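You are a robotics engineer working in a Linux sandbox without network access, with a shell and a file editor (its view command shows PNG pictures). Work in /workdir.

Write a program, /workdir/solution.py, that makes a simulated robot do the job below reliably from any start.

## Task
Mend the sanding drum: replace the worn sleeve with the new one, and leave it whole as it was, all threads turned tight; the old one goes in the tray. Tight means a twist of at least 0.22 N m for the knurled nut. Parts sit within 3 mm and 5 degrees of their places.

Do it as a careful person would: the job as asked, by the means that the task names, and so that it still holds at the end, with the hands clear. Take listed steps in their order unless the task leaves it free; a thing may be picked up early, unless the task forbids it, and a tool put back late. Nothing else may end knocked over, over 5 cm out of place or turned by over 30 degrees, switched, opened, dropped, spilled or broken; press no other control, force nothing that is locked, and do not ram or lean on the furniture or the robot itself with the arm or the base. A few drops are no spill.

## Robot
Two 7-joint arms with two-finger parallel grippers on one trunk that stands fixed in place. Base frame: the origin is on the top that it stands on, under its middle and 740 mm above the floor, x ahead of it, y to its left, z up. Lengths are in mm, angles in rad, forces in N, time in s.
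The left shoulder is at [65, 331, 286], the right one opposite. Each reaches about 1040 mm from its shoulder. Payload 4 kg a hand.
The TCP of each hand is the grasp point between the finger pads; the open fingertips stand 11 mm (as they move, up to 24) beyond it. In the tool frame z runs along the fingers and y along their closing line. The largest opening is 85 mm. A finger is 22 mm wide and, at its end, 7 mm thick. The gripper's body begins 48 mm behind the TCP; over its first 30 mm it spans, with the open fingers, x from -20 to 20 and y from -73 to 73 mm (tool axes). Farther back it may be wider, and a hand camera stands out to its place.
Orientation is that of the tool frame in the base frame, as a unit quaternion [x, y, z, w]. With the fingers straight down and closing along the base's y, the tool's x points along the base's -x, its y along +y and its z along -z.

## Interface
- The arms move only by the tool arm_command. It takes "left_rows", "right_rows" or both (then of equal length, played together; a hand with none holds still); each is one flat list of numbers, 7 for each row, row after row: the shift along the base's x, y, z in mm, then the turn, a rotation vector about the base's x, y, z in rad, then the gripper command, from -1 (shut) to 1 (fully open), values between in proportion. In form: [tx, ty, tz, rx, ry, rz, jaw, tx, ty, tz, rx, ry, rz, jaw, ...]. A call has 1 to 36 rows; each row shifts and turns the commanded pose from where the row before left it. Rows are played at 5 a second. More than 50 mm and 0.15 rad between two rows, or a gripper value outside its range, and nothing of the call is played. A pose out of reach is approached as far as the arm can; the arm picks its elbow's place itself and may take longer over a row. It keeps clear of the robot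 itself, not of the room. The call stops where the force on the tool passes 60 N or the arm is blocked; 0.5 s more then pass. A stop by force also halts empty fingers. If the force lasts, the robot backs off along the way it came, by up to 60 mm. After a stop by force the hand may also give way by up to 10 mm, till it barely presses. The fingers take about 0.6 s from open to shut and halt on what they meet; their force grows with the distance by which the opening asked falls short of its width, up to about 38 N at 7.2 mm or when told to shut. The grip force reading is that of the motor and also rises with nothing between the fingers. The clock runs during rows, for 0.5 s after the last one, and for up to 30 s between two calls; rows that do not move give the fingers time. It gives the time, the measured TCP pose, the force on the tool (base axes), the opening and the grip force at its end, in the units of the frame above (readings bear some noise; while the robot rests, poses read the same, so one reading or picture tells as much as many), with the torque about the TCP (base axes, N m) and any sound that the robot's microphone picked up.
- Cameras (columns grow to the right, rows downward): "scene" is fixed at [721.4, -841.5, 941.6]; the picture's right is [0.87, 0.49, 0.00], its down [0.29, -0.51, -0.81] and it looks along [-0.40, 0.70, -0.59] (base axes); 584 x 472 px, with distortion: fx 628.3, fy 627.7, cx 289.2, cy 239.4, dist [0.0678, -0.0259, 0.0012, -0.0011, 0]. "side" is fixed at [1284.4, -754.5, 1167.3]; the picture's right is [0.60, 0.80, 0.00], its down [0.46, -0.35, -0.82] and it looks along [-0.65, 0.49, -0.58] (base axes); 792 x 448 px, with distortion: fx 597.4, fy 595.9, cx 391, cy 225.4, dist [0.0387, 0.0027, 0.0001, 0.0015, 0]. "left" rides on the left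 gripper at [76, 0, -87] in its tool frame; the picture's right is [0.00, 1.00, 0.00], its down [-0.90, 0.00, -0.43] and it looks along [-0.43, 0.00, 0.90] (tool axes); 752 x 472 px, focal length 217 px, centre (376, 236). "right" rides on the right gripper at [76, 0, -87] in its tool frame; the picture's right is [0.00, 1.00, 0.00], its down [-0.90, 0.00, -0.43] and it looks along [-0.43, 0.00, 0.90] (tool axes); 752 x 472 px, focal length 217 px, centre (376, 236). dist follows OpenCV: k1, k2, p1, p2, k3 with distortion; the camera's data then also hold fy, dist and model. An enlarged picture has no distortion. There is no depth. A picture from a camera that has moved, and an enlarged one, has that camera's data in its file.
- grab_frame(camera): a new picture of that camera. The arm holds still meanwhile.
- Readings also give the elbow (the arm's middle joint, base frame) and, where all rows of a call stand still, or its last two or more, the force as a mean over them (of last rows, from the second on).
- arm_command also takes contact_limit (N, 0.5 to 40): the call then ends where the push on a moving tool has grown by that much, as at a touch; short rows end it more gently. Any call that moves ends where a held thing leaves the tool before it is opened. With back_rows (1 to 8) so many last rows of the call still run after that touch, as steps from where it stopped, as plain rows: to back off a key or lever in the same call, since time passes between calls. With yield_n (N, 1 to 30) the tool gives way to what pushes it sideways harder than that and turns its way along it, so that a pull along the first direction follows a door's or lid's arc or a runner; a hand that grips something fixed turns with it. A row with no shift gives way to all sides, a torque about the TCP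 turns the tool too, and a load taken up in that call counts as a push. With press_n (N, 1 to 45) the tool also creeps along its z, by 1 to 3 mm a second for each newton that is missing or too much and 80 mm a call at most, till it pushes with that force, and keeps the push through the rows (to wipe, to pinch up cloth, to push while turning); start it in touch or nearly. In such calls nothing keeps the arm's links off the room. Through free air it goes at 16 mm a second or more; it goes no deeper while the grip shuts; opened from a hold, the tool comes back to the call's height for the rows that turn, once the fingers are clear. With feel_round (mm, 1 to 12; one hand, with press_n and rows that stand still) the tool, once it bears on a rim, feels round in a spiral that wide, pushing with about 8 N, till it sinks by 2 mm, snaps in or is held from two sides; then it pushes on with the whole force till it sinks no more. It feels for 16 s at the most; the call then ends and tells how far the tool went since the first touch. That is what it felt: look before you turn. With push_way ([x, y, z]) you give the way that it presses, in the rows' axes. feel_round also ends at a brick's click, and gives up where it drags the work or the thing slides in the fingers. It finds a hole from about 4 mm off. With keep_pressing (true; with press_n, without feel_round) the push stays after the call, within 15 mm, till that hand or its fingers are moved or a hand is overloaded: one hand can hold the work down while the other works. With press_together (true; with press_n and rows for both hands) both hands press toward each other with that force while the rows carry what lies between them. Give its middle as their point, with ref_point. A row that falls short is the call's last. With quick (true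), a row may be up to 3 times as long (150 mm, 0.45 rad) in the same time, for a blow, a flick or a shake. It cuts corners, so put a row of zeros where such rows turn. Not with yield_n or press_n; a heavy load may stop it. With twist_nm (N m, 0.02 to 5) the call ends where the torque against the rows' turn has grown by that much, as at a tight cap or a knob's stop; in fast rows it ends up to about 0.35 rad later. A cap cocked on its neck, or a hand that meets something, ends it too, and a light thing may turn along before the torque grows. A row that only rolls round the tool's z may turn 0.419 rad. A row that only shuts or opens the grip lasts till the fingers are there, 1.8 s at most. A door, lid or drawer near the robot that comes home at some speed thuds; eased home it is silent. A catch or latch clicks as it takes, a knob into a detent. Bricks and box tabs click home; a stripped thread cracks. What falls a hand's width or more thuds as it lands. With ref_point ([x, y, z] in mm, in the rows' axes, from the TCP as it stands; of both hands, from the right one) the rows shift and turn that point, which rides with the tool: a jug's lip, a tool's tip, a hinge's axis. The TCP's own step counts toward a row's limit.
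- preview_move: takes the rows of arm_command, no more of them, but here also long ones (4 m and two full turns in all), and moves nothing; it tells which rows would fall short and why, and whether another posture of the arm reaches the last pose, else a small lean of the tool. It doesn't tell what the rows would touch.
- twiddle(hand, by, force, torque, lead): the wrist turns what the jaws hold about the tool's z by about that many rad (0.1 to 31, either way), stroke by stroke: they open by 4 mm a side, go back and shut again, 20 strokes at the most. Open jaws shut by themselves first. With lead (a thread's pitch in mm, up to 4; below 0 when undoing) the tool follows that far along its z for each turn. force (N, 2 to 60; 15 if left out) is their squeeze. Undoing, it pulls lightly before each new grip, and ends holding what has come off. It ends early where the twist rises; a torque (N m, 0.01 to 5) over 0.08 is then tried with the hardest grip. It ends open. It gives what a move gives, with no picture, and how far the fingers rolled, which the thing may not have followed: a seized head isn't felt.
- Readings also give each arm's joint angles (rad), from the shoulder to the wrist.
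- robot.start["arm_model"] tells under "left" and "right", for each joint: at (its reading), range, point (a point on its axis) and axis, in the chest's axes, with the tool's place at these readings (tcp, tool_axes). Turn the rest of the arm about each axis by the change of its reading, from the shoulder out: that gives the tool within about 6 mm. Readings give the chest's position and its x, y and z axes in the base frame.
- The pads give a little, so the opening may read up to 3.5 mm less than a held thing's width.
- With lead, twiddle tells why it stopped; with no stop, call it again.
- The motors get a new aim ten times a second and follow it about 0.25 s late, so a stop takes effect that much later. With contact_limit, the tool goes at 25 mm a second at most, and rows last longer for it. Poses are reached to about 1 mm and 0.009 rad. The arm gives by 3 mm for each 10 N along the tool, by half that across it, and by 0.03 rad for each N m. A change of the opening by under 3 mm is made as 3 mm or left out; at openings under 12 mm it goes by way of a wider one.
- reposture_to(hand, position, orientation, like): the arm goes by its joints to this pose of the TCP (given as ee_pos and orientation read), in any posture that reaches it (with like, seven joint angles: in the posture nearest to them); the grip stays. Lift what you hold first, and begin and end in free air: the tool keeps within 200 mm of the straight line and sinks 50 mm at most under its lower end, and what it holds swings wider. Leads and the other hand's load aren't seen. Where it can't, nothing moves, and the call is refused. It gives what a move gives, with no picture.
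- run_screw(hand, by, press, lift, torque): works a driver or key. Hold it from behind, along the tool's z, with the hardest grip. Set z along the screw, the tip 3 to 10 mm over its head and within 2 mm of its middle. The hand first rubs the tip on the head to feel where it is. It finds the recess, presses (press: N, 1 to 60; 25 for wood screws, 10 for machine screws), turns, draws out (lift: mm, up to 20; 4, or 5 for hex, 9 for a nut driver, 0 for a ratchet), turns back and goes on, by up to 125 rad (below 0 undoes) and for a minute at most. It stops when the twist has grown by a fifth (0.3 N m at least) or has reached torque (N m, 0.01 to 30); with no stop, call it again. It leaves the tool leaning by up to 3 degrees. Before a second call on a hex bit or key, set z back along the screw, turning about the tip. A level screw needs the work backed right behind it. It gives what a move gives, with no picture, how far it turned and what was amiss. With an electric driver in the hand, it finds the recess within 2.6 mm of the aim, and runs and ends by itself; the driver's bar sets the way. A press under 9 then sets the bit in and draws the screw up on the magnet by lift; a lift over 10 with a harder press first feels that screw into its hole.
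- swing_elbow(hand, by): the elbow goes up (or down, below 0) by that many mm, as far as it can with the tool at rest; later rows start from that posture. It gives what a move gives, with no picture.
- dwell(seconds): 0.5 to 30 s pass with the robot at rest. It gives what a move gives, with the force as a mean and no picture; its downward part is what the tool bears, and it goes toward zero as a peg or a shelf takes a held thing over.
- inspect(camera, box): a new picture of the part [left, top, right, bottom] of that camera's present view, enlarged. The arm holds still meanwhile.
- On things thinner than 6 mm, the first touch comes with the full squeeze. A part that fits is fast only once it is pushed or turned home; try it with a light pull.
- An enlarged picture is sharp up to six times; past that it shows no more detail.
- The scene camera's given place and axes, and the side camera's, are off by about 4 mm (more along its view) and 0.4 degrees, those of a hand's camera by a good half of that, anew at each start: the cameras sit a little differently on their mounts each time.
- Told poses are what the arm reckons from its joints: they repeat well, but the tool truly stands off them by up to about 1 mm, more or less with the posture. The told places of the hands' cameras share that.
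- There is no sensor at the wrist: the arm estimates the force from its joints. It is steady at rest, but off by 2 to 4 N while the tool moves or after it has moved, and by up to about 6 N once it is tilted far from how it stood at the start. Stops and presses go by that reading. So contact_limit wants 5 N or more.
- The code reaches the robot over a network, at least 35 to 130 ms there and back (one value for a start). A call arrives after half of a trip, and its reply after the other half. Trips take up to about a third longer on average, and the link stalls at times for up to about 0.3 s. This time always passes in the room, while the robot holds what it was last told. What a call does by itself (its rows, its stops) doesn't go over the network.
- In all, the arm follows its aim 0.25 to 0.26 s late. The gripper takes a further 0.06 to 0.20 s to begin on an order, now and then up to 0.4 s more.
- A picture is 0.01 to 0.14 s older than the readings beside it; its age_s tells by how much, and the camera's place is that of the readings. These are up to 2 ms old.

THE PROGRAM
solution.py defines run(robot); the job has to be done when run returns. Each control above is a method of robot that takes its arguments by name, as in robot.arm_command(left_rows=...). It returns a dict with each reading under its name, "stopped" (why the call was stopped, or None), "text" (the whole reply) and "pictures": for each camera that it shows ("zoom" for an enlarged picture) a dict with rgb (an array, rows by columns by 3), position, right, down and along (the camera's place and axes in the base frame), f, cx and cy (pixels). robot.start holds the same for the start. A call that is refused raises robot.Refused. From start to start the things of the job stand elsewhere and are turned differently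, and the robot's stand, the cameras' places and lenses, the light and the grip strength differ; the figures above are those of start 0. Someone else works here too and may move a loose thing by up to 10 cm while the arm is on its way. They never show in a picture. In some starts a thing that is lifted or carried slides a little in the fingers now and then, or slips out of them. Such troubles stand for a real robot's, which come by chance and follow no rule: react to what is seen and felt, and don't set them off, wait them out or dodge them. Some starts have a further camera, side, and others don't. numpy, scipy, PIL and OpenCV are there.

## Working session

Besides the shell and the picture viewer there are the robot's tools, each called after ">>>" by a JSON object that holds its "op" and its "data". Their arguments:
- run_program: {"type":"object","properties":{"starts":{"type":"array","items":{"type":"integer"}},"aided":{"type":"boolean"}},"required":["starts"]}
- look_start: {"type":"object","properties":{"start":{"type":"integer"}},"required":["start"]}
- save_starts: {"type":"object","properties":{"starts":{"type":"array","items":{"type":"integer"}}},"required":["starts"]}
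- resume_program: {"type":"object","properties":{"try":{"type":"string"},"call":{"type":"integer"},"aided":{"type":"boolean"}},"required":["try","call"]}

Start 0 reads:
clock: 0.0
left_ee_pos: [286.1, 244.2, 427.1]
left_orientation: [0.002, 1.0, 0.002, 0.0]
left_contact_force: [0.0, 0.0, 0.0]
left_ft_torque: [0.0, 0.0, 0.0]
left_width: 85.2
left_gripper_force: 0.0
left_joint angles: [1.447, -0.295, 0.74, 1.642, 0.202, 1.719, 2.447]
left_elbow: [52.9, 448.1, 690.2]
right_ee_pos: [459.8, 9.0, 378.2]
right_orientation: [0.0, 1.0, 0.001, 0.001]
right_contact_force: [0.0, 0.0, 0.0]
right_ft_torque: [0.0, 0.0, 0.0]
right_width: 85.2
right_gripper_force: 0.0
right_joint angles: [0.684, 0.529, -0.037, 0.922, 0.019, 1.689, 2.429]
right_elbow: [227.1, -200.0, 648.8]
chest position: [0.0, 0.1, 285.8]
chest axes: [[1.0, -0.0004, 0.0], [0.0004, 1.0, 0.0], [0.0, 0.0, 1.0]]
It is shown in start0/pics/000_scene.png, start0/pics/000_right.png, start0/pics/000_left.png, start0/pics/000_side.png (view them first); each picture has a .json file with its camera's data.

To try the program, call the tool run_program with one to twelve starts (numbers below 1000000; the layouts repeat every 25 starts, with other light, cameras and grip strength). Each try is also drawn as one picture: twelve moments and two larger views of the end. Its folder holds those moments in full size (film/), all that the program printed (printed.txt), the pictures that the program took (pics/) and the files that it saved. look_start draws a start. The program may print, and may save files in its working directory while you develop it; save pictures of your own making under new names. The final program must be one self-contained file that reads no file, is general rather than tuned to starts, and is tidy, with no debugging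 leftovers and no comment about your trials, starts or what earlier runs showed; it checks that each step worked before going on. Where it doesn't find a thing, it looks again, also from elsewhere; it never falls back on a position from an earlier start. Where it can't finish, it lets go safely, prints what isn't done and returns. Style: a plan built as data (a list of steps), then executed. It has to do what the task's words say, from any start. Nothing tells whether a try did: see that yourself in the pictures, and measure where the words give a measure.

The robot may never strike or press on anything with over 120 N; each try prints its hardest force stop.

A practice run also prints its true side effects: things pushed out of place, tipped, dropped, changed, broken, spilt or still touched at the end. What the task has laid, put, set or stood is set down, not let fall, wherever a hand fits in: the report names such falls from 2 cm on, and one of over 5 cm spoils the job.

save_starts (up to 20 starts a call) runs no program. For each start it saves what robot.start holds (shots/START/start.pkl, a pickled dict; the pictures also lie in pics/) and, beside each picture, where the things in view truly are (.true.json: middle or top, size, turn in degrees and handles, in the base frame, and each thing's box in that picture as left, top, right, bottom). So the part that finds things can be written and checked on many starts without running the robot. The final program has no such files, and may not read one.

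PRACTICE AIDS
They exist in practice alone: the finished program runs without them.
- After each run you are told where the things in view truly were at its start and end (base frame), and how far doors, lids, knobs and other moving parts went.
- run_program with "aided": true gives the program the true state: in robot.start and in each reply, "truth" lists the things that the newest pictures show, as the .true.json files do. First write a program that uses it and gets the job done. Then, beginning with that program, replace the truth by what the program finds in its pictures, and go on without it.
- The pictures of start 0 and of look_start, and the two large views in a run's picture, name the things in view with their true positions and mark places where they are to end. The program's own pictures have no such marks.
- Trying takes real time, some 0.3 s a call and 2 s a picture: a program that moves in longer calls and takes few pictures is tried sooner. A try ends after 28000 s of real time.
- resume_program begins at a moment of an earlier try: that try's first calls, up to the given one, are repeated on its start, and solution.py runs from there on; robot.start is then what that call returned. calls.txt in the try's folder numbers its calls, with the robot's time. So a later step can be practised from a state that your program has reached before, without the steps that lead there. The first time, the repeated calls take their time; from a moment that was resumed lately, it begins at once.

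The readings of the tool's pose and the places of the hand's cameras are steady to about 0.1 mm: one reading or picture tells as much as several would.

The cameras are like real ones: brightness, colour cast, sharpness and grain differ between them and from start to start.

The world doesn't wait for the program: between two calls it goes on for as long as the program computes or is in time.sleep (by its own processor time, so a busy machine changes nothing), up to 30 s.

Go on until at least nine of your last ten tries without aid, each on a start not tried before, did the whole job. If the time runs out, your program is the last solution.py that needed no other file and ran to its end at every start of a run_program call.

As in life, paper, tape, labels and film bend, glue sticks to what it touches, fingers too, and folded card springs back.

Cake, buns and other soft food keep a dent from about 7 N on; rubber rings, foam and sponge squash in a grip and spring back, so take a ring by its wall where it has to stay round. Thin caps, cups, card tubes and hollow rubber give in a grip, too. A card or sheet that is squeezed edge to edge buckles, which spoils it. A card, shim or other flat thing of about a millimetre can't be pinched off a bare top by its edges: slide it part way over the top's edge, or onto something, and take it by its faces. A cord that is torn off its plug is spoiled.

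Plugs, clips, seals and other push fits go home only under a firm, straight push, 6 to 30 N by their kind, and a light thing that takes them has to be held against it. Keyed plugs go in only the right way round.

```bash
cd /workdir; ls -laR . | head -50; cat start0/pics/*.json; nproc; free -g; python3 -c "import sys,cv2,numpy,scipy;print(sys.version,cv2.__version__,numpy.__version__,scipy.__version__)"
```

```text
.:
total 16
drwxr-xr-x  4 agent agent 4096 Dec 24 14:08 .
drwxr-xr-x 22 root  root  4096 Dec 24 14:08 ..
drwxr-xr-x  2 agent agent 4096 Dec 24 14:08 pics
drwxr-xr-x  3 agent agent 4096 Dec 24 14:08 start0

./pics:
total 8
drwxr-xr-x 2 agent agent 4096 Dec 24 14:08 .
drwxr-xr-x 4 agent agent 4096 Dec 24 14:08 ..

./start0:
total 12
drwxr-xr-x 3 agent agent 4096 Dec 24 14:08 .
drwxr-xr-x 4 agent agent 4096 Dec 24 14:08 ..
drwxr-xr-x 2 agent agent 4096 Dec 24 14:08 pics

./start0/pics:
total 1788
drwxr-xr-x 2 agent agent   4096 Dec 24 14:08 .
drwxr-xr-x 3 agent agent   4096 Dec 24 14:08 ..
-rw-r--r-- 1 agent agent    192 Jan  1  1970 000_left.json
-rw-r--r-- 1 agent agent 454946 Jan  1  1970 000_left.png
-rw-r--r-- 1 agent agent    189 Jan  1  1970 000_right.json
-rw-r--r-- 1 agent agent 468904 Jan  1  1970 000_right.png
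-rw-r--r-- 1 agent agent    274 Jan  1  1970 000_scene.json
-rw-r--r-- 1 agent agent 422054 Jan  1  1970 000_scene.png
-rw-r--r-- 1 agent agent    273 Jan  1  1970 000_side.json
-rw-r--r-- 1 agent agent 449618 Jan  1  1970 000_side.png
{"position": [210.4, 243.2, 514.4], "right": [0.0038, 1.0, 0.0025], "down": [0.9024, -0.0045, 0.4308], "along": [0.4309, 0.0006, -0.9024], "f": 216.9, "cx": 376.0, "cy": 236.0, "age_s": 0.046}{"position": [383.3, 9.5, 464.7], "right": [-0.0, 1.0, -0.0004], "down": [0.9018, 0.0003, 0.4321], "along": [0.4321, -0.0003, -0.9018], "f": 216.9, "cx": 376.0, "cy": 236.0, "age_s": 0.037}{"position": [721.4, -841.5, 941.6], "right": [0.8702, 0.4927, 0.0], "down": [0.2915, -0.5149, -0.8062], "along": [-0.3972, 0.7016, -0.5916], "f": 628.3, "cx": 289.2, "cy": 239.4, "fy": 627.7, "dist": [0.0678, -0.0259, 0.0012, -0.0011, 0], "model": "radial", "age_s": 0.071}{"position": [1284.4, -754.5, 1167.3], "right": [0.601, 0.7992, 0.0], "down": [0.4618, -0.3473, -0.8162], "along": [-0.6523, 0.4905, -0.5778], "f": 597.4, "cx": 391.0, "cy": 225.4, "fy": 595.9, "dist": [0.0387, 0.0027, 0.0001, 0.0015, 0], "model": "radial", "age_s": 0.116}2
               total        used        free      shared  buff/cache   available
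Mem:               3           0           3           0           0           3
Swap:              0           0           0
3.13.15 (main, Aug  5 2026, 12:25:43) [GCC 15.3.0] 4.12.0 2.3.5 1.16.1
```

View /workdir/start0/pics/000_scene.png

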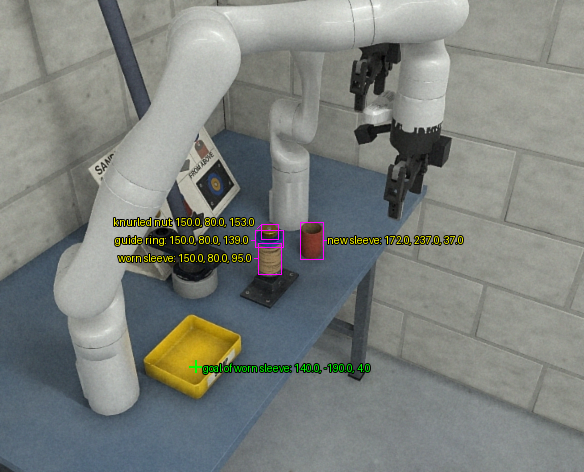

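View /workdir/start0/pics/000_right.png

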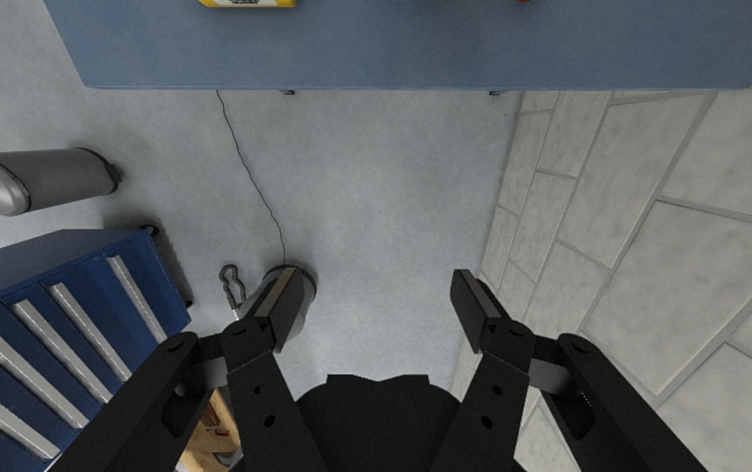

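View /workdir/start0/pics/000_left.png

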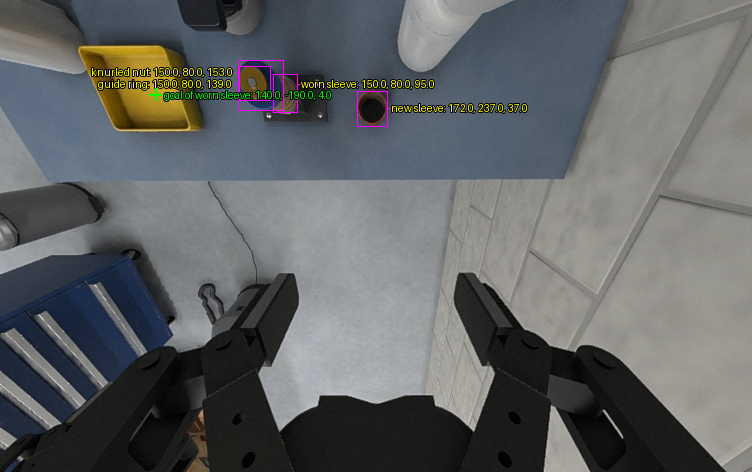

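View /workdir/start0/pics/000_side.png

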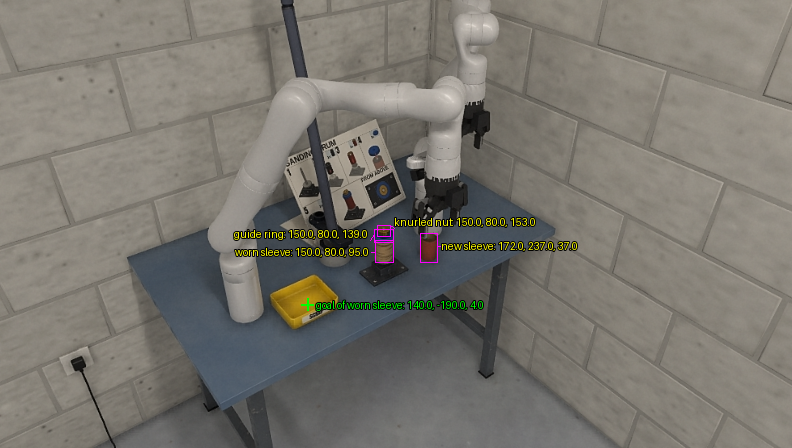

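>>> {"op": "save_starts", "data": {"starts": [0,1,2,3,4,5,6,7,8,9,10,11,12,13,14,15,16,17,18,19]}}

```text
shots/0: start.pkl, pics/000_scene.true.json, pics/000_right.true.json, pics/000_left.true.json, pics/000_side.true.json
shots/1: start.pkl, pics/000_scene.true.json, pics/000_right.true.json, pics/000_left.true.json, pics/000_side.true.json
shots/2: start.pkl, pics/000_scene.true.json, pics/000_right.true.json, pics/000_left.true.json, pics/000_side.true.json
shots/3: start.pkl, pics/000_scene.true.json, pics/000_right.true.json, pics/000_left.true.json, pics/000_side.true.json
shots/4: start.pkl, pics/000_scene.true.json, pics/000_right.true.json, pics/000_left.true.json, pics/000_side.true.json
shots/5: start.pkl, pics/000_scene.true.json, pics/000_right.true.json, pics/000_left.true.json, pics/000_side.true.json
shots/6: start.pkl, pics/000_scene.true.json, pics/000_right.true.json, pics/000_left.true.json, pics/000_side.true.json
shots/7: start.pkl, pics/000_scene.true.json, pics/000_right.true.json, pics/000_left.true.json, pics/000_side.true.json
shots/8: start.pkl, pics/000_scene.true.json, pics/000_right.true.json, pics/000_left.true.json, pics/000_side.true.json
shots/9: start.pkl, pics/000_scene.true.json, pics/000_right.true.json, pics/000_left.true.json, pics/000_side.true.json
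shots/10: start.pkl, pics/000_scene.true.json, pics/000_right.true.json, pics/000_left.true.json, pics/000_side.true.json
shots/11: start.pkl, pics/000_scene.true.json, pics/000_right.true.json, pics/000_left.true.json, pics/000_side.true.json
shots/12: start.pkl, pics/000_scene.true.json, pics/000_right.true.json, pics/000_left.true.json, pics/000_side.true.json
shots/13: start.pkl, pics/000_scene.true.json, pics/000_right.true.json, pics/000_left.true.json, pics/000_side.true.json
shots/14: start.pkl, pics/000_scene.true.json, pics/000_right.true.json, pics/000_left.true.json, pics/000_side.true.json
shots/15: start.pkl, pics/000_scene.true.json, pics/000_right.true.json, pics/000_left.true.json, pics/000_side.true.json
shots/16: start.pkl, pics/000_scene.true.json, pics/000_right.true.json, pics/000_left.true.json, pics/000_side.true.json
shots/17: start.pkl, pics/000_scene.true.json, pics/000_right.true.json, pics/000_left.true.json, pics/000_side.true.json
shots/18: start.pkl, pics/000_scene.true.json, pics/000_right.true.json, pics/000_left.true.json, pics/000_side.true.json
shots/19: start.pkl, pics/000_scene.true.json, pics/000_right.true.json, pics/000_left.true.json, pics/000_side.true.json
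```

```bash
cd /workdir; ls -R shots | head -40; ls pics | head
```

```text
shots:
0
1
10
11
12
13
14
15
16
17
18
19
2
3
4
5
6
7
8
9

shots/0:
pics
start.pkl

shots/0/pics:
000_left.json
000_left.png
000_left.true.json
000_right.json
000_right.png
000_right.true.json
000_scene.json
000_scene.png
000_scene.true.json
000_side.json
000_side.png
000_side.true.json
```

>>> {"op": "save_starts", "data": {"starts": [20,21,22,23,24,25,26,27,28,29]}}

```text
shots/20: start.pkl, pics/000_scene.true.json, pics/000_right.true.json, pics/000_left.true.json, pics/000_side.true.json
shots/21: start.pkl, pics/000_scene.true.json, pics/000_right.true.json, pics/000_left.true.json, pics/000_side.true.json
shots/22: start.pkl, pics/000_scene.true.json, pics/000_right.true.json, pics/000_left.true.json, pics/000_side.true.json
shots/23: start.pkl, pics/000_scene.true.json, pics/000_right.true.json, pics/000_left.true.json, pics/000_side.true.json
shots/24: start.pkl, pics/000_scene.true.json, pics/000_right.true.json, pics/000_left.true.json, pics/000_side.true.json
shots/25: start.pkl, pics/000_scene.true.json, pics/000_right.true.json, pics/000_left.true.json, pics/000_side.true.json
shots/26: start.pkl, pics/000_scene.true.json, pics/000_right.true.json, pics/000_left.true.json, pics/000_side.true.json
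shots/27: start.pkl, pics/000_scene.true.json, pics/000_right.true.json, pics/000_left.true.json, pics/000_side.true.json
shots/28: start.pkl, pics/000_scene.true.json, pics/000_right.true.json, pics/000_left.true.json, pics/000_side.true.json
shots/29: start.pkl, pics/000_scene.true.json, pics/000_right.true.json, pics/000_left.true.json, pics/000_side.true.json
```

```bash
cd /workdir; cat shots/0/pics/000_scene.true.json; echo; cat shots/1/pics/000_scene.true.json; echo; python3 -c "
import pickle
d=pickle.load(open('shots/0/start.pkl','rb'))
for k,v in d.items():
    if k=='pictures':
        for c,p in v.items(): print(c,{a:(b.shape if a=='rgb' else b) for a,b in p.items()})
    else: print(k,repr(v))
"
```

```text
{"time_s": 0.0, "things": [{"name": "new sleeve", "centre": [172.0, 237.0, 37.0], "size": [52.0, 52.0, 74.0], "yaw": 87.0, "tilt": 0, "foot_top_z": [0.0, 74.0], "box": [300, 222, 323, 259]}, {"name": "guide ring", "centre": [150.0, 80.0, 139.0], "size": [58.0, 58.0, 12.0], "yaw": 90.0, "tilt": 0, "foot_top_z": [133.0, 145.0], "box": [255, 230, 283, 247]}, {"name": "knurled nut", "centre": [150.0, 80.0, 153.0], "size": [36.0, 36.0, 17.0], "yaw": 90.0, "tilt": 0, "foot_top_z": [145.0, 162.0], "box": [261, 224, 278, 239]}, {"name": "worn sleeve", "centre": [150.0, 80.0, 95.0], "size": [52.0, 52.0, 74.0], "yaw": 90.0, "tilt": 0, "foot_top_z": [58.0, 132.0], "box": [258, 243, 281, 274]}, {"name": "tray", "top": [140.0, -190.0, 4.0], "size": [136.0, 116.0], "yaw": 90.0}]}
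{"time_s": 0.0, "things": [{"name": "new sleeve", "centre": [225.0, 420.0, 37.0], "size": [52.0, 52.0, 74.0], "yaw": -23.0, "tilt": 0, "foot_top_z": [0.0, 74.0], "box": [314, 219, 332, 247]}, {"name": "guide ring", "centre": [150.0, 180.0, 139.0], "size": [58.0, 58.0, 12.0], "yaw": 90.0, "tilt": 0, "foot_top_z": [133.0, 145.0], "box": [246, 235, 268, 249]}, {"name": "knurled nut", "centre": [150.0, 180.0, 153.0], "size": [36.0, 36.0, 17.0], "yaw": 90.0, "tilt": 0, "foot_top_z": [145.0, 162.0], "box": [250, 231, 263, 242]}, {"name": "worn sleeve", "centre": [150.0, 180.0, 95.0], "size": [52.0, 52.0, 74.0], "yaw": 90.0, "tilt": 0, "foot_top_z": [58.0, 132.0], "box": [247, 246, 267, 269]}, {"name": "tray", "top": [140.0, -90.0, 4.0], "size": [136.0, 116.0], "yaw": 90.0}, {"name": "tray", "centre": [140.0, -90.0, 20.0], "size": [150.0, 130.0, 40.0], "yaw": 90.0, "tilt": 0, "foot_top_z": [0.0, 40.0], "box": [157, 301, 232, 366]}]}
stopped None
text 'clock: 0.0\nleft_ee_pos: [286.1, 244.2, 427.1]\nleft_orientation: [0.002, 1.0, 0.002, 0.0]\nleft_contact_force: [0.0, 0.0, 0.0]\nleft_ft_torque: [0.0, 0.0, 0.0]\nleft_width: 85.2\nleft_gripper_force: 0.0\nleft_joint angles: [1.447, -0.295, 0.74, 1.642, 0.202, 1.719, 2.447]\nleft_elbow: [52.9, 448.1, 690.2]\nright_ee_pos: [459.8, 9.0, 378.2]\nright_orientation: [0.0, 1.0, 0.001, 0.001]\nright_contact_force: [0.0, 0.0, 0.0]\nright_ft_torque: [0.0, 0.0, 0.0]\nright_width: 85.2\nright_gripper_force: 0.0\nright_joint angles: [0.684, 0.529, -0.037, 0.922, 0.019, 1.689, 2.429]\nright_elbow: [227.1, -200.0, 648.8]\nchest position: [0.0, 0.1, 285.8]\nchest axes: [[1.0, -0.0004, 0.0], [0.0004, 1.0, 0.0], [0.0, 0.0, 1.0]]'
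clock 0.0
left_ee_pos [286.1, 244.2, 427.1]
left_orientation [0.002, 1.0, 0.002, 0.0]
left_contact_force [0.0, 0.0, 0.0]
left_ft_torque [0.0, 0.0, 0.0]
left_width 85.2
left_gripper_force 0.0
left_joint angles [1.447, -0.295, 0.74, 1.642, 0.202, 1.719, 2.447]
left_elbow [52.9, 448.1, 690.2]
right_ee_pos [459.8, 9.0, 378.2]
right_orientation [0.0, 1.0, 0.001, 0.001]
right_contact_force [0.0, 0.0, 0.0]
right_ft_torque [0.0, 0.0, 0.0]
right_width 85.2
right_gripper_force 0.0
right_joint angles [0.684, 0.529, -0.037, 0.922, 0.019, 1.689, 2.429]
right_elbow [227.1, -200.0, 648.8]
chest position [0.0, 0.1, 285.8]
chest axes [[1.0, -0.0004, 0.0], [0.0004, 1.0, 0.0], [0.0, 0.0, 1.0]]
scene {'position': array([ 721.4, -841.5,  941.6]), 'right': array([0.8702, 0.4927, 0.    ]), 'down': array([ 0.2915, -0.5149, -0.8062]), 'along': array([-0.3972,  0.7016, -0.5916]), 'f': 628.3, 'cx': 289.2, 'cy': 239.4, 'fy': 627.7, 'dist': array([ 0.0678, -0.0259,  0.0012, -0.0011,  0.    ]), 'model': 'radial', 'age_s': 0.071, 'rgb': (472, 584, 3)}
right {'position': array([383.3,   9.5, 464.7]), 'right': array([-0.e+00,  1.e+00, -4.e-04]), 'down': array([9.018e-01, 3.000e-04, 4.321e-01]), 'along': array([ 4.321e-01, -3.000e-04, -9.018e-01]), 'f': 216.9, 'cx': 376.0, 'cy': 236.0, 'age_s': 0.037, 'rgb': (472, 752, 3)}
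left {'position': array([210.4, 243.2, 514.4]), 'right': array([0.0038, 1.    , 0.0025]), 'down': array([ 0.9024, -0.0045,  0.4308]), 'along': array([ 4.309e-01,  6.000e-04, -9.024e-01]), 'f': 216.9, 'cx': 376.0, 'cy': 236.0, 'age_s': 0.046, 'rgb': (472, 752, 3)}
side {'position': array([1284.4, -754.5, 1167.3]), 'right': array([0.601 , 0.7992, 0.    ]), 'down': array([ 0.4618, -0.3473, -0.8162]), 'along': array([-0.6523,  0.4905, -0.5778]), 'f': 597.4, 'cx': 391.0, 'cy': 225.4, 'fy': 595.9, 'dist': array([0.0387, 0.0027, 0.0001, 0.0015, 0.    ]), 'model': 'radial', 'age_s': 0.116, 'rgb': (448, 792, 3)}
arm_model {'left': {'at': [1.4467, -0.29514, 0.74002, 1.64288, 0.20211, 1.71915, 2.44625], 'range': [[-3.05433, 3.05433], [-2.19911, 2.19911], [-3.05433, 3.05433], [0.03491, 2.53073], [-3.05433, 3.05433], [-2.04204, 2.04204], [-3.05433, 3.05433]], 'point': [[60.0, 330.0, -128.3], [65.3, 330.7, 0.0], [64.1, 392.2, 201.3], [52.3, 448.2, 403.9], [206.0, 310.8, 435.4], [286.1, 243.2, 450.8], [285.9, 243.7, 283.4]], 'axis': [[0.0, 0.0, -1.0], [0.9923, 0.1238, 0.0], [-0.036, 0.2886, 0.9568], [0.6529, 0.7316, -0.1961], [0.7572, -0.6368, 0.1454], [0.6434, 0.7656, 0.0026], [-0.0003, 0.0036, -1.0]], 'slides': [False, False, False, False, False, False, False], 'tcp': [285.9, 244.2, 141.3], 'tool_axes': [[-1.0, 0.0035, 0.0003], [0.0035, 1.0, 0.0036], [-0.0003, 0.0036, -1.0]]}, 'right': {'at': [0.68399, 0.52814, -0.03595, 0.92188, 0.01833, 1.69018, 2.42932], 'range': [[-3.05433, 3.05433], [-2.19911, 2.19911], [-3.05433, 3.05433], [0.03491, 2.53073], [-3.05433, 3.05433], [-2.04204, 2.04204], [-3.05433, 3.05433]], 'point': [[60.0, -330.0, -128.3], [63.4, -334.2, 0.0], [149.6, -272.1, 181.8], [227.6, -200.3, 363.6], [379.9, -60.2, 388.9], [459.4, 8.7, 401.7], [459.5, 9.0, 234.2]], 'axis':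 [[0.0, 0.0, 1.0], [-0.6318, 0.7751, 0.0], [-0.3905, -0.3184, -0.8638], [-0.6555, 0.755, 0.0181], [-0.751, -0.6491, -0.1209], [-0.6539, 0.7566, -0.0002], [-0.0015, -0.001, 1.0]], 'slides': [False, False, False, False, False, False, False], 'tcp': [459.7, 9.1, 92.2], 'tool_axes': [[-1.0, -0.0004, -0.0015], [-0.0004, 1.0, 0.001], [0.0015, 0.001, -1.0]]}}
```

```bash
cd /workdir; cat > tab.py <<'E'
import pickle,json,glob
for s in range(30):
    d=pickle.load(open(f'shots/{s}/start.pkl','rb'))
    T={}
    for f in glob.glob(f'shots/{s}/pics/*.true.json'):
        for t in json.load(open(f))['things']:
            k=t['name']+('_top' if 'top' in t else '')
            T[k]=t
    print(s,list(d['pictures']),d['left_ee_pos'],d['right_ee_pos'],d['chest position'],d['pictures']['scene']['position'], d['pictures']['scene']['rgb'].shape)
    print('    ',' | '.join(f"{k}:{t.get('centre',t.get('top'))} {t['size']} {t['yaw']}" for k,t in sorted(T.items())))
E
python3 tab.py
```

```text
0 ['scene', 'right', 'left', 'side'] [286.1, 244.2, 427.1] [459.8, 9.0, 378.2] [0.0, 0.1, 285.8] [ 721.4 -841.5  941.6] (472, 584, 3)
     guide ring:[150.0, 80.0, 139.0] [58.0, 58.0, 12.0] 90.0 | knurled nut:[150.0, 80.0, 153.0] [36.0, 36.0, 17.0] 90.0 | new sleeve:[172.0, 237.0, 37.0] [52.0, 52.0, 74.0] 87.0 | tray_top:[140.0, -190.0, 4.0] [136.0, 116.0] 90.0 | worn sleeve:[150.0, 80.0, 95.0] [52.0, 52.0, 74.0] 90.0
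1 ['scene', 'right', 'left', 'side'] [341.1, 422.8, 444.8] [369.2, 73.0, 323.5] [0.1, -0.0, 285.8] [ 914.2 -882.4 1241.2] (472, 584, 3)
     guide ring:[150.0, 180.0, 139.0] [58.0, 58.0, 12.0] 90.0 | knurled nut:[150.0, 180.0, 153.0] [36.0, 36.0, 17.0] 90.0 | new sleeve:[225.0, 420.0, 37.0] [52.0, 52.0, 74.0] -23.0 | tray:[140.0, -90.0, 20.0] [150.0, 130.0, 40.0] 90.0 | tray_top:[140.0, -90.0, 4.0] [136.0, 116.0] 90.0 | worn sleeve:[150.0, 180.0, 95.0] [52.0, 52.0, 74.0] 90.0
2 ['scene', 'right', 'left', 'side'] [454.0, 477.1, 382.0] [453.8, 75.0, 352.2] [0.1, 0.0, 285.8] [ 635.6 -437.7  715.8] (472, 584, 3)
     guide ring:[150.0, 180.0, 139.0] [58.0, 58.0, 12.0] 90.0 | knurled nut:[150.0, 180.0, 153.0] [36.0, 36.0, 17.0] 90.0 | new sleeve:[236.0, 287.0, 37.0] [52.0, 52.0, 74.0] -65.0 | tray_top:[140.0, -90.0, 4.0] [136.0, 116.0] 90.0 | worn sleeve:[150.0, 180.0, 95.0] [52.0, 52.0, 74.0] 90.0
3 ['scene', 'right', 'left', 'side'] [453.1, -79.6, 323.2] [307.8, -448.1, 439.3] [0.1, -0.0, 285.8] [-224.4  260.7  908.4] (472, 584, 3)
     guide ring:[100.0, -130.0, 139.0] [58.0, 58.0, 12.0] -90.0 | knurled nut:[100.0, -130.0, 153.0] [36.0, 36.0, 17.0] -90.0 | leaflet:[350.0, -245.0, 133.0] [420.0, 193.0, 265.0] -87.0 | new sleeve:[194.0, -428.0, 37.0] [52.0, 52.0, 74.0] -174.0 | tray_top:[110.0, 140.0, 4.0] [136.0, 116.0] -90.0 | worn sleeve:[100.0, -130.0, 95.0] [52.0, 52.0, 74.0] -90.0
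4 ['scene', 'right', 'left', 'side'] [304.1, 450.9, 414.6] [376.6, 4.2, 396.6] [0.1, 0.1, 285.8] [ 544.7 -455.1  712.6] (472, 584, 3)
     guide ring:[150.0, 180.0, 139.0] [58.0, 58.0, 12.0] 90.0 | knurled nut:[150.0, 180.0, 153.0] [36.0, 36.0, 17.0] 90.0 | new sleeve:[227.0, 337.0, 37.0] [52.0, 52.0, 74.0] -130.0 | tray_top:[140.0, -90.0, 4.0] [136.0, 116.0] 90.0 | worn sleeve:[150.0, 180.0, 95.0] [52.0, 52.0, 74.0] 90.0
5 ['scene', 'right', 'left', 'side'] [350.5, 532.9, 352.7] [368.9, 72.2, 353.2] [0.1, -0.0, 285.9] [ 519.4 -272.9  915.1] (472, 584, 3)
     guide ring:[100.0, 130.0, 139.0] [58.0, 58.0, 12.0] 90.0 | knurled nut:[100.0, 130.0, 153.0] [36.0, 36.0, 17.0] 90.0 | new sleeve:[17.0, 201.0, 37.0] [52.0, 52.0, 74.0] 167.0 | tray_top:[90.0, -140.0, 4.0] [136.0, 116.0] 90.0 | worn sleeve:[100.0, 130.0, 95.0] [52.0, 52.0, 74.0] 90.0
6 ['scene', 'right', 'left', 'side'] [363.8, 557.2, 406.1] [459.6, 12.4, 372.5] [-0.0, -0.0, 286.0] [ 669.2 -416.8  747.3] (472, 584, 3)
     guide ring:[100.0, 130.0, 139.0] [58.0, 58.0, 12.0] 90.0 | knurled nut:[100.0, 130.0, 153.0] [36.0, 36.0, 17.0] 90.0 | new sleeve:[167.0, 271.0, 37.0] [52.0, 52.0, 74.0] -147.0 | tray_top:[90.0, -140.0, 4.0] [136.0, 116.0] 90.0 | worn sleeve:[100.0, 130.0, 95.0] [52.0, 52.0, 74.0] 90.0
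7 ['scene', 'right', 'left', 'side'] [448.8, 437.3, 360.1] [375.2, 39.0, 323.8] [-0.0, -0.1, 285.8] [ 1097.4 -1035.6  1037.7] (472, 584, 3)
     guide ring:[100.0, 80.0, 139.0] [58.0, 58.0, 12.0] 90.0 | knurled nut:[100.0, 80.0, 153.0] [36.0, 36.0, 17.0] 90.0 | new sleeve:[174.0, 213.0, 37.0] [52.0, 52.0, 74.0] 0.0 | tray_top:[90.0, -190.0, 4.0] [136.0, 116.0] 90.0 | worn sleeve:[100.0, 80.0, 95.0] [52.0, 52.0, 74.0] 90.0
8 ['scene', 'right', 'left', 'side'] [384.2, 384.2, 426.5] [456.2, -56.8, 378.0] [-0.1, 0.1, 286.0] [ 718.1 -486.4  648.8] (472, 584, 3)
     guide ring:[150.0, 80.0, 139.0] [58.0, 58.0, 12.0] 90.0 | knurled nut:[150.0, 80.0, 153.0] [36.0, 36.0, 17.0] 90.0 | new sleeve:[73.0, 155.0, 37.0] [52.0, 52.0, 74.0] -11.0 | tray_top:[140.0, -190.0, 4.0] [136.0, 116.0] 90.0 | worn sleeve:[150.0, 80.0, 95.0] [52.0, 52.0, 74.0] 90.0
9 ['scene', 'right', 'left', 'side'] [378.0, 448.4, 438.0] [374.2, 40.9, 323.5] [-0.2, 0.0, 285.5] [-203.9 -301.   866.4] (472, 584, 3)
     guide ring:[150.0, 180.0, 139.0] [58.0, 58.0, 12.0] 90.0 | knurled nut:[150.0, 180.0, 153.0] [36.0, 36.0, 17.0] 90.0 | new sleeve:[202.0, 336.0, 37.0] [52.0, 52.0, 74.0] -33.0 | tray:[140.0, -90.0, 20.0] [150.0, 130.0, 40.0] 90.0 | tray_top:[140.0, -90.0, 4.0] [136.0, 116.0] 90.0 | worn sleeve:[150.0, 180.0, 95.0] [52.0, 52.0, 74.0] 90.0
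10 ['scene', 'right', 'left', 'side'] [376.3, -11.4, 444.0] [397.0, -485.4, 399.7] [0.0, -0.1, 285.6] [-409.9  629.1 1093.9] (472, 584, 3)
     guide ring:[100.0, -130.0, 139.0] [58.0, 58.0, 12.0] -90.0 | knurled nut:[100.0, -130.0, 153.0] [36.0, 36.0, 17.0] -90.0 | leaflet:[351.0, -248.0, 133.0] [420.0, 193.0, 265.0] -92.0 | new sleeve:[189.0, -306.0, 37.0] [52.0, 52.0, 74.0] -60.0 | tray_top:[110.0, 140.0, 4.0] [136.0, 116.0] -90.0 | worn sleeve:[100.0, -130.0, 95.0] [52.0, 52.0, 74.0] -90.0
11 ['scene', 'right', 'left', 'side'] [393.6, 543.4, 360.8] [376.4, 1.2, 450.4] [-0.1, -0.0, 285.8] [ 511.8 -246.3  921.9] (472, 584, 3)
     guide ring:[150.0, 180.0, 139.0] [58.0, 58.0, 12.0] 90.0 | knurled nut:[150.0, 180.0, 153.0] [36.0, 36.0, 17.0] 90.0 | new sleeve:[-2.0, 199.0, 37.0] [52.0, 52.0, 74.0] -100.0 | tray_top:[140.0, -90.0, 4.0] [136.0, 116.0] 90.0 | worn sleeve:[150.0, 180.0, 95.0] [52.0, 52.0, 74.0] 90.0
12 ['scene', 'right', 'left', 'side'] [334.3, 315.5, 431.4] [375.7, 22.0, 445.9] [0.1, -0.0, 285.8] [1026.  -874.8 1210.5] (472, 584, 3)
     guide ring:[150.0, 80.0, 139.0] [58.0, 58.0, 12.0] 90.0 | knurled nut:[150.0, 80.0, 153.0] [36.0, 36.0, 17.0] 90.0 | new sleeve:[36.0, 191.0, 37.0] [52.0, 52.0, 74.0] -145.0 | tray_top:[140.0, -190.0, 4.0] [136.0, 116.0] 90.0 | worn sleeve:[150.0, 80.0, 95.0] [52.0, 52.0, 74.0] 90.0
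13 ['scene', 'right', 'left', 'side'] [326.5, 434.5, 437.6] [374.3, 37.6, 323.5] [0.1, 0.1, 285.8] [-102.2   24.6  804. ] (472, 584, 3)
     guide ring:[49.0, 191.0, 139.0] [58.0, 58.0, 12.0] -135.0 | knurled nut:[49.0, 191.0, 153.0] [36.0, 36.0, 17.0] -135.0 | leaflet:[328.0, 43.0, 133.0] [420.0, 193.0, 265.0] -135.0 | new sleeve:[93.0, 91.0, 37.0] [52.0, 52.0, 74.0] 18.0 | tray:[247.0, 375.0, 20.0] [150.0, 130.0, 40.0] -135.0 | tray_top:[247.0, 375.0, 4.0] [136.0, 116.0] -135.0 | worn sleeve:[49.0, 191.0, 95.0] [52.0, 52.0, 74.0] -135.0
14 ['scene', 'right', 'left', 'side'] [371.4, -59.2, 453.3] [386.7, -517.6, 424.0] [0.1, 0.0, 285.8] [-167.4  499.7  840.9] (472, 584, 3)
     guide ring:[100.0, -130.0, 139.0] [58.0, 58.0, 12.0] -90.0 | knurled nut:[100.0, -130.0, 153.0] [36.0, 36.0, 17.0] -90.0 | leaflet:[443.0, -236.0, 133.0] [420.0, 193.0, 265.0] -98.0 | new sleeve:[194.0, -181.0, 37.0] [52.0, 52.0, 74.0] -123.0 | tray_top:[110.0, 140.0, 4.0] [136.0, 116.0] -90.0 | worn sleeve:[100.0, -130.0, 95.0] [52.0, 52.0, 74.0] -90.0
15 ['scene', 'right', 'left', 'side'] [379.7, 494.1, 385.8] [459.7, 15.6, 362.8] [0.2, 0.1, 286.0] [1257.5 -648.1 1155.8] (472, 584, 3)
     guide ring:[100.0, 130.0, 139.0] [58.0, 58.0, 12.0] 90.0 | knurled nut:[100.0, 130.0, 153.0] [36.0, 36.0, 17.0] 90.0 | new sleeve:[133.0, 260.0, 37.0] [52.0, 52.0, 74.0] 96.0 | tray_top:[90.0, -140.0, 4.0] [136.0, 116.0] 90.0 | worn sleeve:[100.0, 130.0, 95.0] [52.0, 52.0, 74.0] 90.0
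16 ['scene', 'right', 'left', 'side'] [368.4, 565.7, 363.8] [376.1, 0.0, 346.4] [-0.0, -0.0, 285.7] [ 433.4 -552.6  662.8] (472, 584, 3)
     guide ring:[150.0, 180.0, 139.0] [58.0, 58.0, 12.0] 90.0 | knurled nut:[150.0, 180.0, 153.0] [36.0, 36.0, 17.0] 90.0 | new sleeve:[241.0, 430.0, 37.0] [52.0, 52.0, 74.0] -146.0 | tray:[140.0, -90.0, 20.0] [150.0, 130.0, 40.0] 90.0 | tray_top:[140.0, -90.0, 4.0] [136.0, 116.0] 90.0 | worn sleeve:[150.0, 180.0, 95.0] [52.0, 52.0, 74.0] 90.0
17 ['scene', 'right', 'left', 'side'] [401.3, 482.3, 361.4] [375.4, 24.0, 323.6] [-0.0, -0.1, 285.9] [ 675.2 -574.5 1112.2] (472, 584, 3)
     guide ring:[150.0, 130.0, 139.0] [58.0, 58.0, 12.0] 90.0 | knurled nut:[150.0, 130.0, 153.0] [36.0, 36.0, 17.0] 90.0 | new sleeve:[42.0, 176.0, 37.0] [52.0, 52.0, 74.0] 106.0 | tray:[140.0, -140.0, 20.0] [150.0, 130.0, 40.0] 90.0 | tray_top:[140.0, -140.0, 4.0] [136.0, 116.0] 90.0 | worn sleeve:[150.0, 130.0, 95.0] [52.0, 52.0, 74.0] 90.0
18 ['scene', 'right', 'left', 'side'] [403.6, 410.5, 392.6] [458.5, -38.2, 405.3] [-0.0, 0.1, 285.8] [ 493.1 -479.4  847.2] (472, 584, 3)
     guide ring:[150.0, 80.0, 139.0] [58.0, 58.0, 12.0] 90.0 | knurled nut:[150.0, 80.0, 153.0] [36.0, 36.0, 17.0] 90.0 | new sleeve:[153.0, 216.0, 37.0] [52.0, 52.0, 74.0] -148.0 | tray_top:[140.0, -190.0, 4.0] [136.0, 116.0] 90.0 | worn sleeve:[150.0, 80.0, 95.0] [52.0, 52.0, 74.0] 90.0
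19 ['scene', 'right', 'left', 'side'] [403.9, 478.6, 409.5] [374.9, 31.9, 390.2] [0.1, 0.1, 285.8] [ 629.3 -679.9  998.8] (472, 584, 3)
     guide ring:[150.0, 180.0, 139.0] [58.0, 58.0, 12.0] 90.0 | knurled nut:[150.0, 180.0, 153.0] [36.0, 36.0, 17.0] 90.0 | new sleeve:[254.0, 352.0, 37.0] [52.0, 52.0, 74.0] -21.0 | tray_top:[140.0, -90.0, 4.0] [136.0, 116.0] 90.0 | worn sleeve:[150.0, 180.0, 95.0] [52.0, 52.0, 74.0] 90.0
20 ['scene', 'right', 'left', 'side'] [456.3, -53.6, 404.5] [421.9, -481.5, 375.8] [0.1, -0.1, 285.9] [-177.2  522.8  770. ] (472, 584, 3)
     guide ring:[100.0, -130.0, 139.0] [58.0, 58.0, 12.0] -90.0 | knurled nut:[100.0, -130.0, 153.0] [36.0, 36.0, 17.0] -90.0 | leaflet:[429.0, -247.0, 133.0] [420.0, 193.0, 265.0] -109.0 | new sleeve:[192.0, -307.0, 37.0] [52.0, 52.0, 74.0] -57.0 | tray_top:[110.0, 140.0, 4.0] [136.0, 116.0] -90.0 | worn sleeve:[100.0, -130.0, 95.0] [52.0, 52.0, 74.0] -90.0
21 ['scene', 'right', 'left', 'side'] [365.0, 402.3, 424.0] [368.6, 74.4, 352.7] [-0.1, 0.1, 285.7] [ 721.9 -795.4  809.6] (472, 584, 3)
     guide ring:[150.0, 180.0, 139.0] [58.0, 58.0, 12.0] 90.0 | knurled nut:[150.0, 180.0, 153.0] [36.0, 36.0, 17.0] 90.0 | new sleeve:[192.0, 346.0, 37.0] [52.0, 52.0, 74.0] -20.0 | tray:[140.0, -90.0, 20.0] [150.0, 130.0, 40.0] 90.0 | tray_top:[140.0, -90.0, 4.0] [136.0, 116.0] 90.0 | worn sleeve:[150.0, 180.0, 95.0] [52.0, 52.0, 74.0] 90.0
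22 ['scene', 'right', 'left', 'side'] [313.0, 444.3, 445.1] [459.1, 22.2, 387.0] [0.4, 0.1, 285.7] [ 540.5 -530.1  673.3] (472, 584, 3)
     guide ring:[100.0, 130.0, 139.0] [58.0, 58.0, 12.0] 90.0 | knurled nut:[100.0, 130.0, 153.0] [36.0, 36.0, 17.0] 90.0 | new sleeve:[183.0, 301.0, 37.0] [52.0, 52.0, 74.0] -15.0 | tray_top:[90.0, -140.0, 4.0] [136.0, 116.0] 90.0 | worn sleeve:[100.0, 130.0, 95.0] [52.0, 52.0, 74.0] 90.0
23 ['scene', 'right', 'left', 'side'] [430.4, 456.6, 403.8] [372.4, 54.6, 323.6] [0.0, -0.1, 286.0] [ 430.8 -599.1  709.9] (472, 584, 3)
     guide ring:[100.0, 130.0, 139.0] [58.0, 58.0, 12.0] 90.0 | knurled nut:[100.0, 130.0, 153.0] [36.0, 36.0, 17.0] 90.0 | new sleeve:[155.0, 30.0, 37.0] [52.0, 52.0, 74.0] 105.0 | tray_top:[90.0, -140.0, 4.0] [136.0, 116.0] 90.0 | worn sleeve:[100.0, 130.0, 95.0] [52.0, 52.0, 74.0] 90.0
24 ['scene', 'right', 'left', 'side'] [404.5, 479.5, 372.6] [368.8, 70.0, 351.7] [0.0, 0.0, 285.9] [ 540.5 -380.3  860.7] (472, 584, 3)
     guide ring:[100.0, 130.0, 139.0] [58.0, 58.0, 12.0] 90.0 | knurled nut:[100.0, 130.0, 153.0] [36.0, 36.0, 17.0] 90.0 | new sleeve:[172.0, 251.0, 37.0] [52.0, 52.0, 74.0] 82.0 | tray_top:[90.0, -140.0, 4.0] [136.0, 116.0] 90.0 | worn sleeve:[100.0, 130.0, 95.0] [52.0, 52.0, 74.0] 90.0
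25 ['scene', 'right', 'left', 'side'] [345.7, 303.6, 411.3] [459.3, -22.1, 377.8] [-0.0, 0.1, 285.8] [ 540.  -491.2  869.1] (472, 584, 3)
     guide ring:[150.0, 80.0, 139.0] [58.0, 58.0, 12.0] 90.0 | knurled nut:[150.0, 80.0, 153.0] [36.0, 36.0, 17.0] 90.0 | new sleeve:[172.0, 237.0, 37.0] [52.0, 52.0, 74.0] 87.0 | tray_top:[140.0, -190.0, 4.0] [136.0, 116.0] 90.0 | worn sleeve:[150.0, 80.0, 95.0] [52.0, 52.0, 74.0] 90.0
26 ['scene', 'right', 'left', 'side'] [375.6, 501.8, 399.7] [373.7, 41.6, 323.4] [-0.2, -0.2, 285.8] [ 725.5 -751.9  808.1] (472, 584, 3)
     guide ring:[150.0, 180.0, 139.0] [58.0, 58.0, 12.0] 90.0 | knurled nut:[150.0, 180.0, 153.0] [36.0, 36.0, 17.0] 90.0 | new sleeve:[225.0, 420.0, 37.0] [52.0, 52.0, 74.0] -23.0 | tray:[140.0, -90.0, 20.0] [150.0, 130.0, 40.0] 90.0 | tray_top:[140.0, -90.0, 4.0] [136.0, 116.0] 90.0 | worn sleeve:[150.0, 180.0, 95.0] [52.0, 52.0, 74.0] 90.0
27 ['scene', 'right', 'left', 'side'] [355.0, 494.8, 351.8] [375.2, 37.3, 348.3] [0.1, -0.1, 285.7] [ 570.8 -439.1  710.1] (472, 584, 3)
     guide ring:[150.0, 180.0, 139.0] [58.0, 58.0, 12.0] 90.0 | knurled nut:[150.0, 180.0, 153.0] [36.0, 36.0, 17.0] 90.0 | new sleeve:[236.0, 287.0, 37.0] [52.0, 52.0, 74.0] -65.0 | tray:[140.0, -90.0, 20.0] [150.0, 130.0, 40.0] 90.0 | tray_top:[140.0, -90.0, 4.0] [136.0, 116.0] 90.0 | worn sleeve:[150.0, 180.0, 95.0] [52.0, 52.0, 74.0] 90.0
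28 ['scene', 'right', 'left', 'side'] [452.7, -82.2, 323.0] [393.0, -488.5, 408.0] [-0.1, -0.1, 285.9] [-246.2  552.4  663.9] (472, 584, 3)
     guide ring:[100.0, -130.0, 139.0] [58.0, 58.0, 12.0] -90.0 | knurled nut:[100.0, -130.0, 153.0] [36.0, 36.0, 17.0] -90.0 | leaflet:[350.0, -245.0, 133.0] [420.0, 193.0, 265.0] -87.0 | new sleeve:[194.0, -428.0, 37.0] [52.0, 52.0, 74.0] -174.0 | tray_top:[110.0, 140.0, 4.0] [136.0, 116.0] -90.0 | worn sleeve:[100.0, -130.0, 95.0] [52.0, 52.0, 74.0] -90.0
29 ['scene', 'right', 'left', 'side'] [343.5, 421.2, 452.4] [458.8, 36.7, 367.3] [-0.1, -0.2, 285.8] [ 494.3 -546.6  630.8] (472, 584, 3)
     guide ring:[150.0, 180.0, 139.0] [58.0, 58.0, 12.0] 90.0 | knurled nut:[150.0, 180.0, 153.0] [36.0, 36.0, 17.0] 90.0 | new sleeve:[227.0, 336.0, 37.0] [52.0, 52.0, 74.0] -130.0 | tray_top:[140.0, -90.0, 4.0] [136.0, 116.0] 90.0 | worn sleeve:[150.0, 180.0, 95.0] [52.0, 52.0, 74.0] 90.0
```

```bash
cd /workdir; mkdir -p v; cat > sheet.py <<'E'
import sys,cv2,numpy as np,pickle
cam=sys.argv[1]; ids=[int(a) for a in sys.argv[3:]]
ims=[]
for s in ids:
    d=pickle.load(open(f'shots/{s}/start.pkl','rb'))
    im=d['pictures'][cam]['rgb'][...,::-1].copy() if cam in d['pictures'] else np.zeros((10,10,3),np.uint8)
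    c=np.zeros((480,640,3),np.uint8); k=min(640/im.shape[1],480/im.shape[0]); im=cv2.resize(im,None,fx=k,fy=k); c[:im.shape[0],:im.shape[1]]=im[:480,:640]
    cv2.putText(c,str(s),(5,25),0,0.8,(0,255,255),2); ims.append(c)
while len(ims)%3: ims.append(ims[0]*0)
cv2.imwrite(sys.argv[2],np.vstack([np.hstack(ims[i:i+3]) for i in range(0,len(ims),3)]))
E
python3 sheet.py scene v/a.png 1 2 3 4 5 6 7 8 9; python3 sheet.py scene v/b.png 10 11 12 13 14 15 16 17 18
```

```text
(no output)
```

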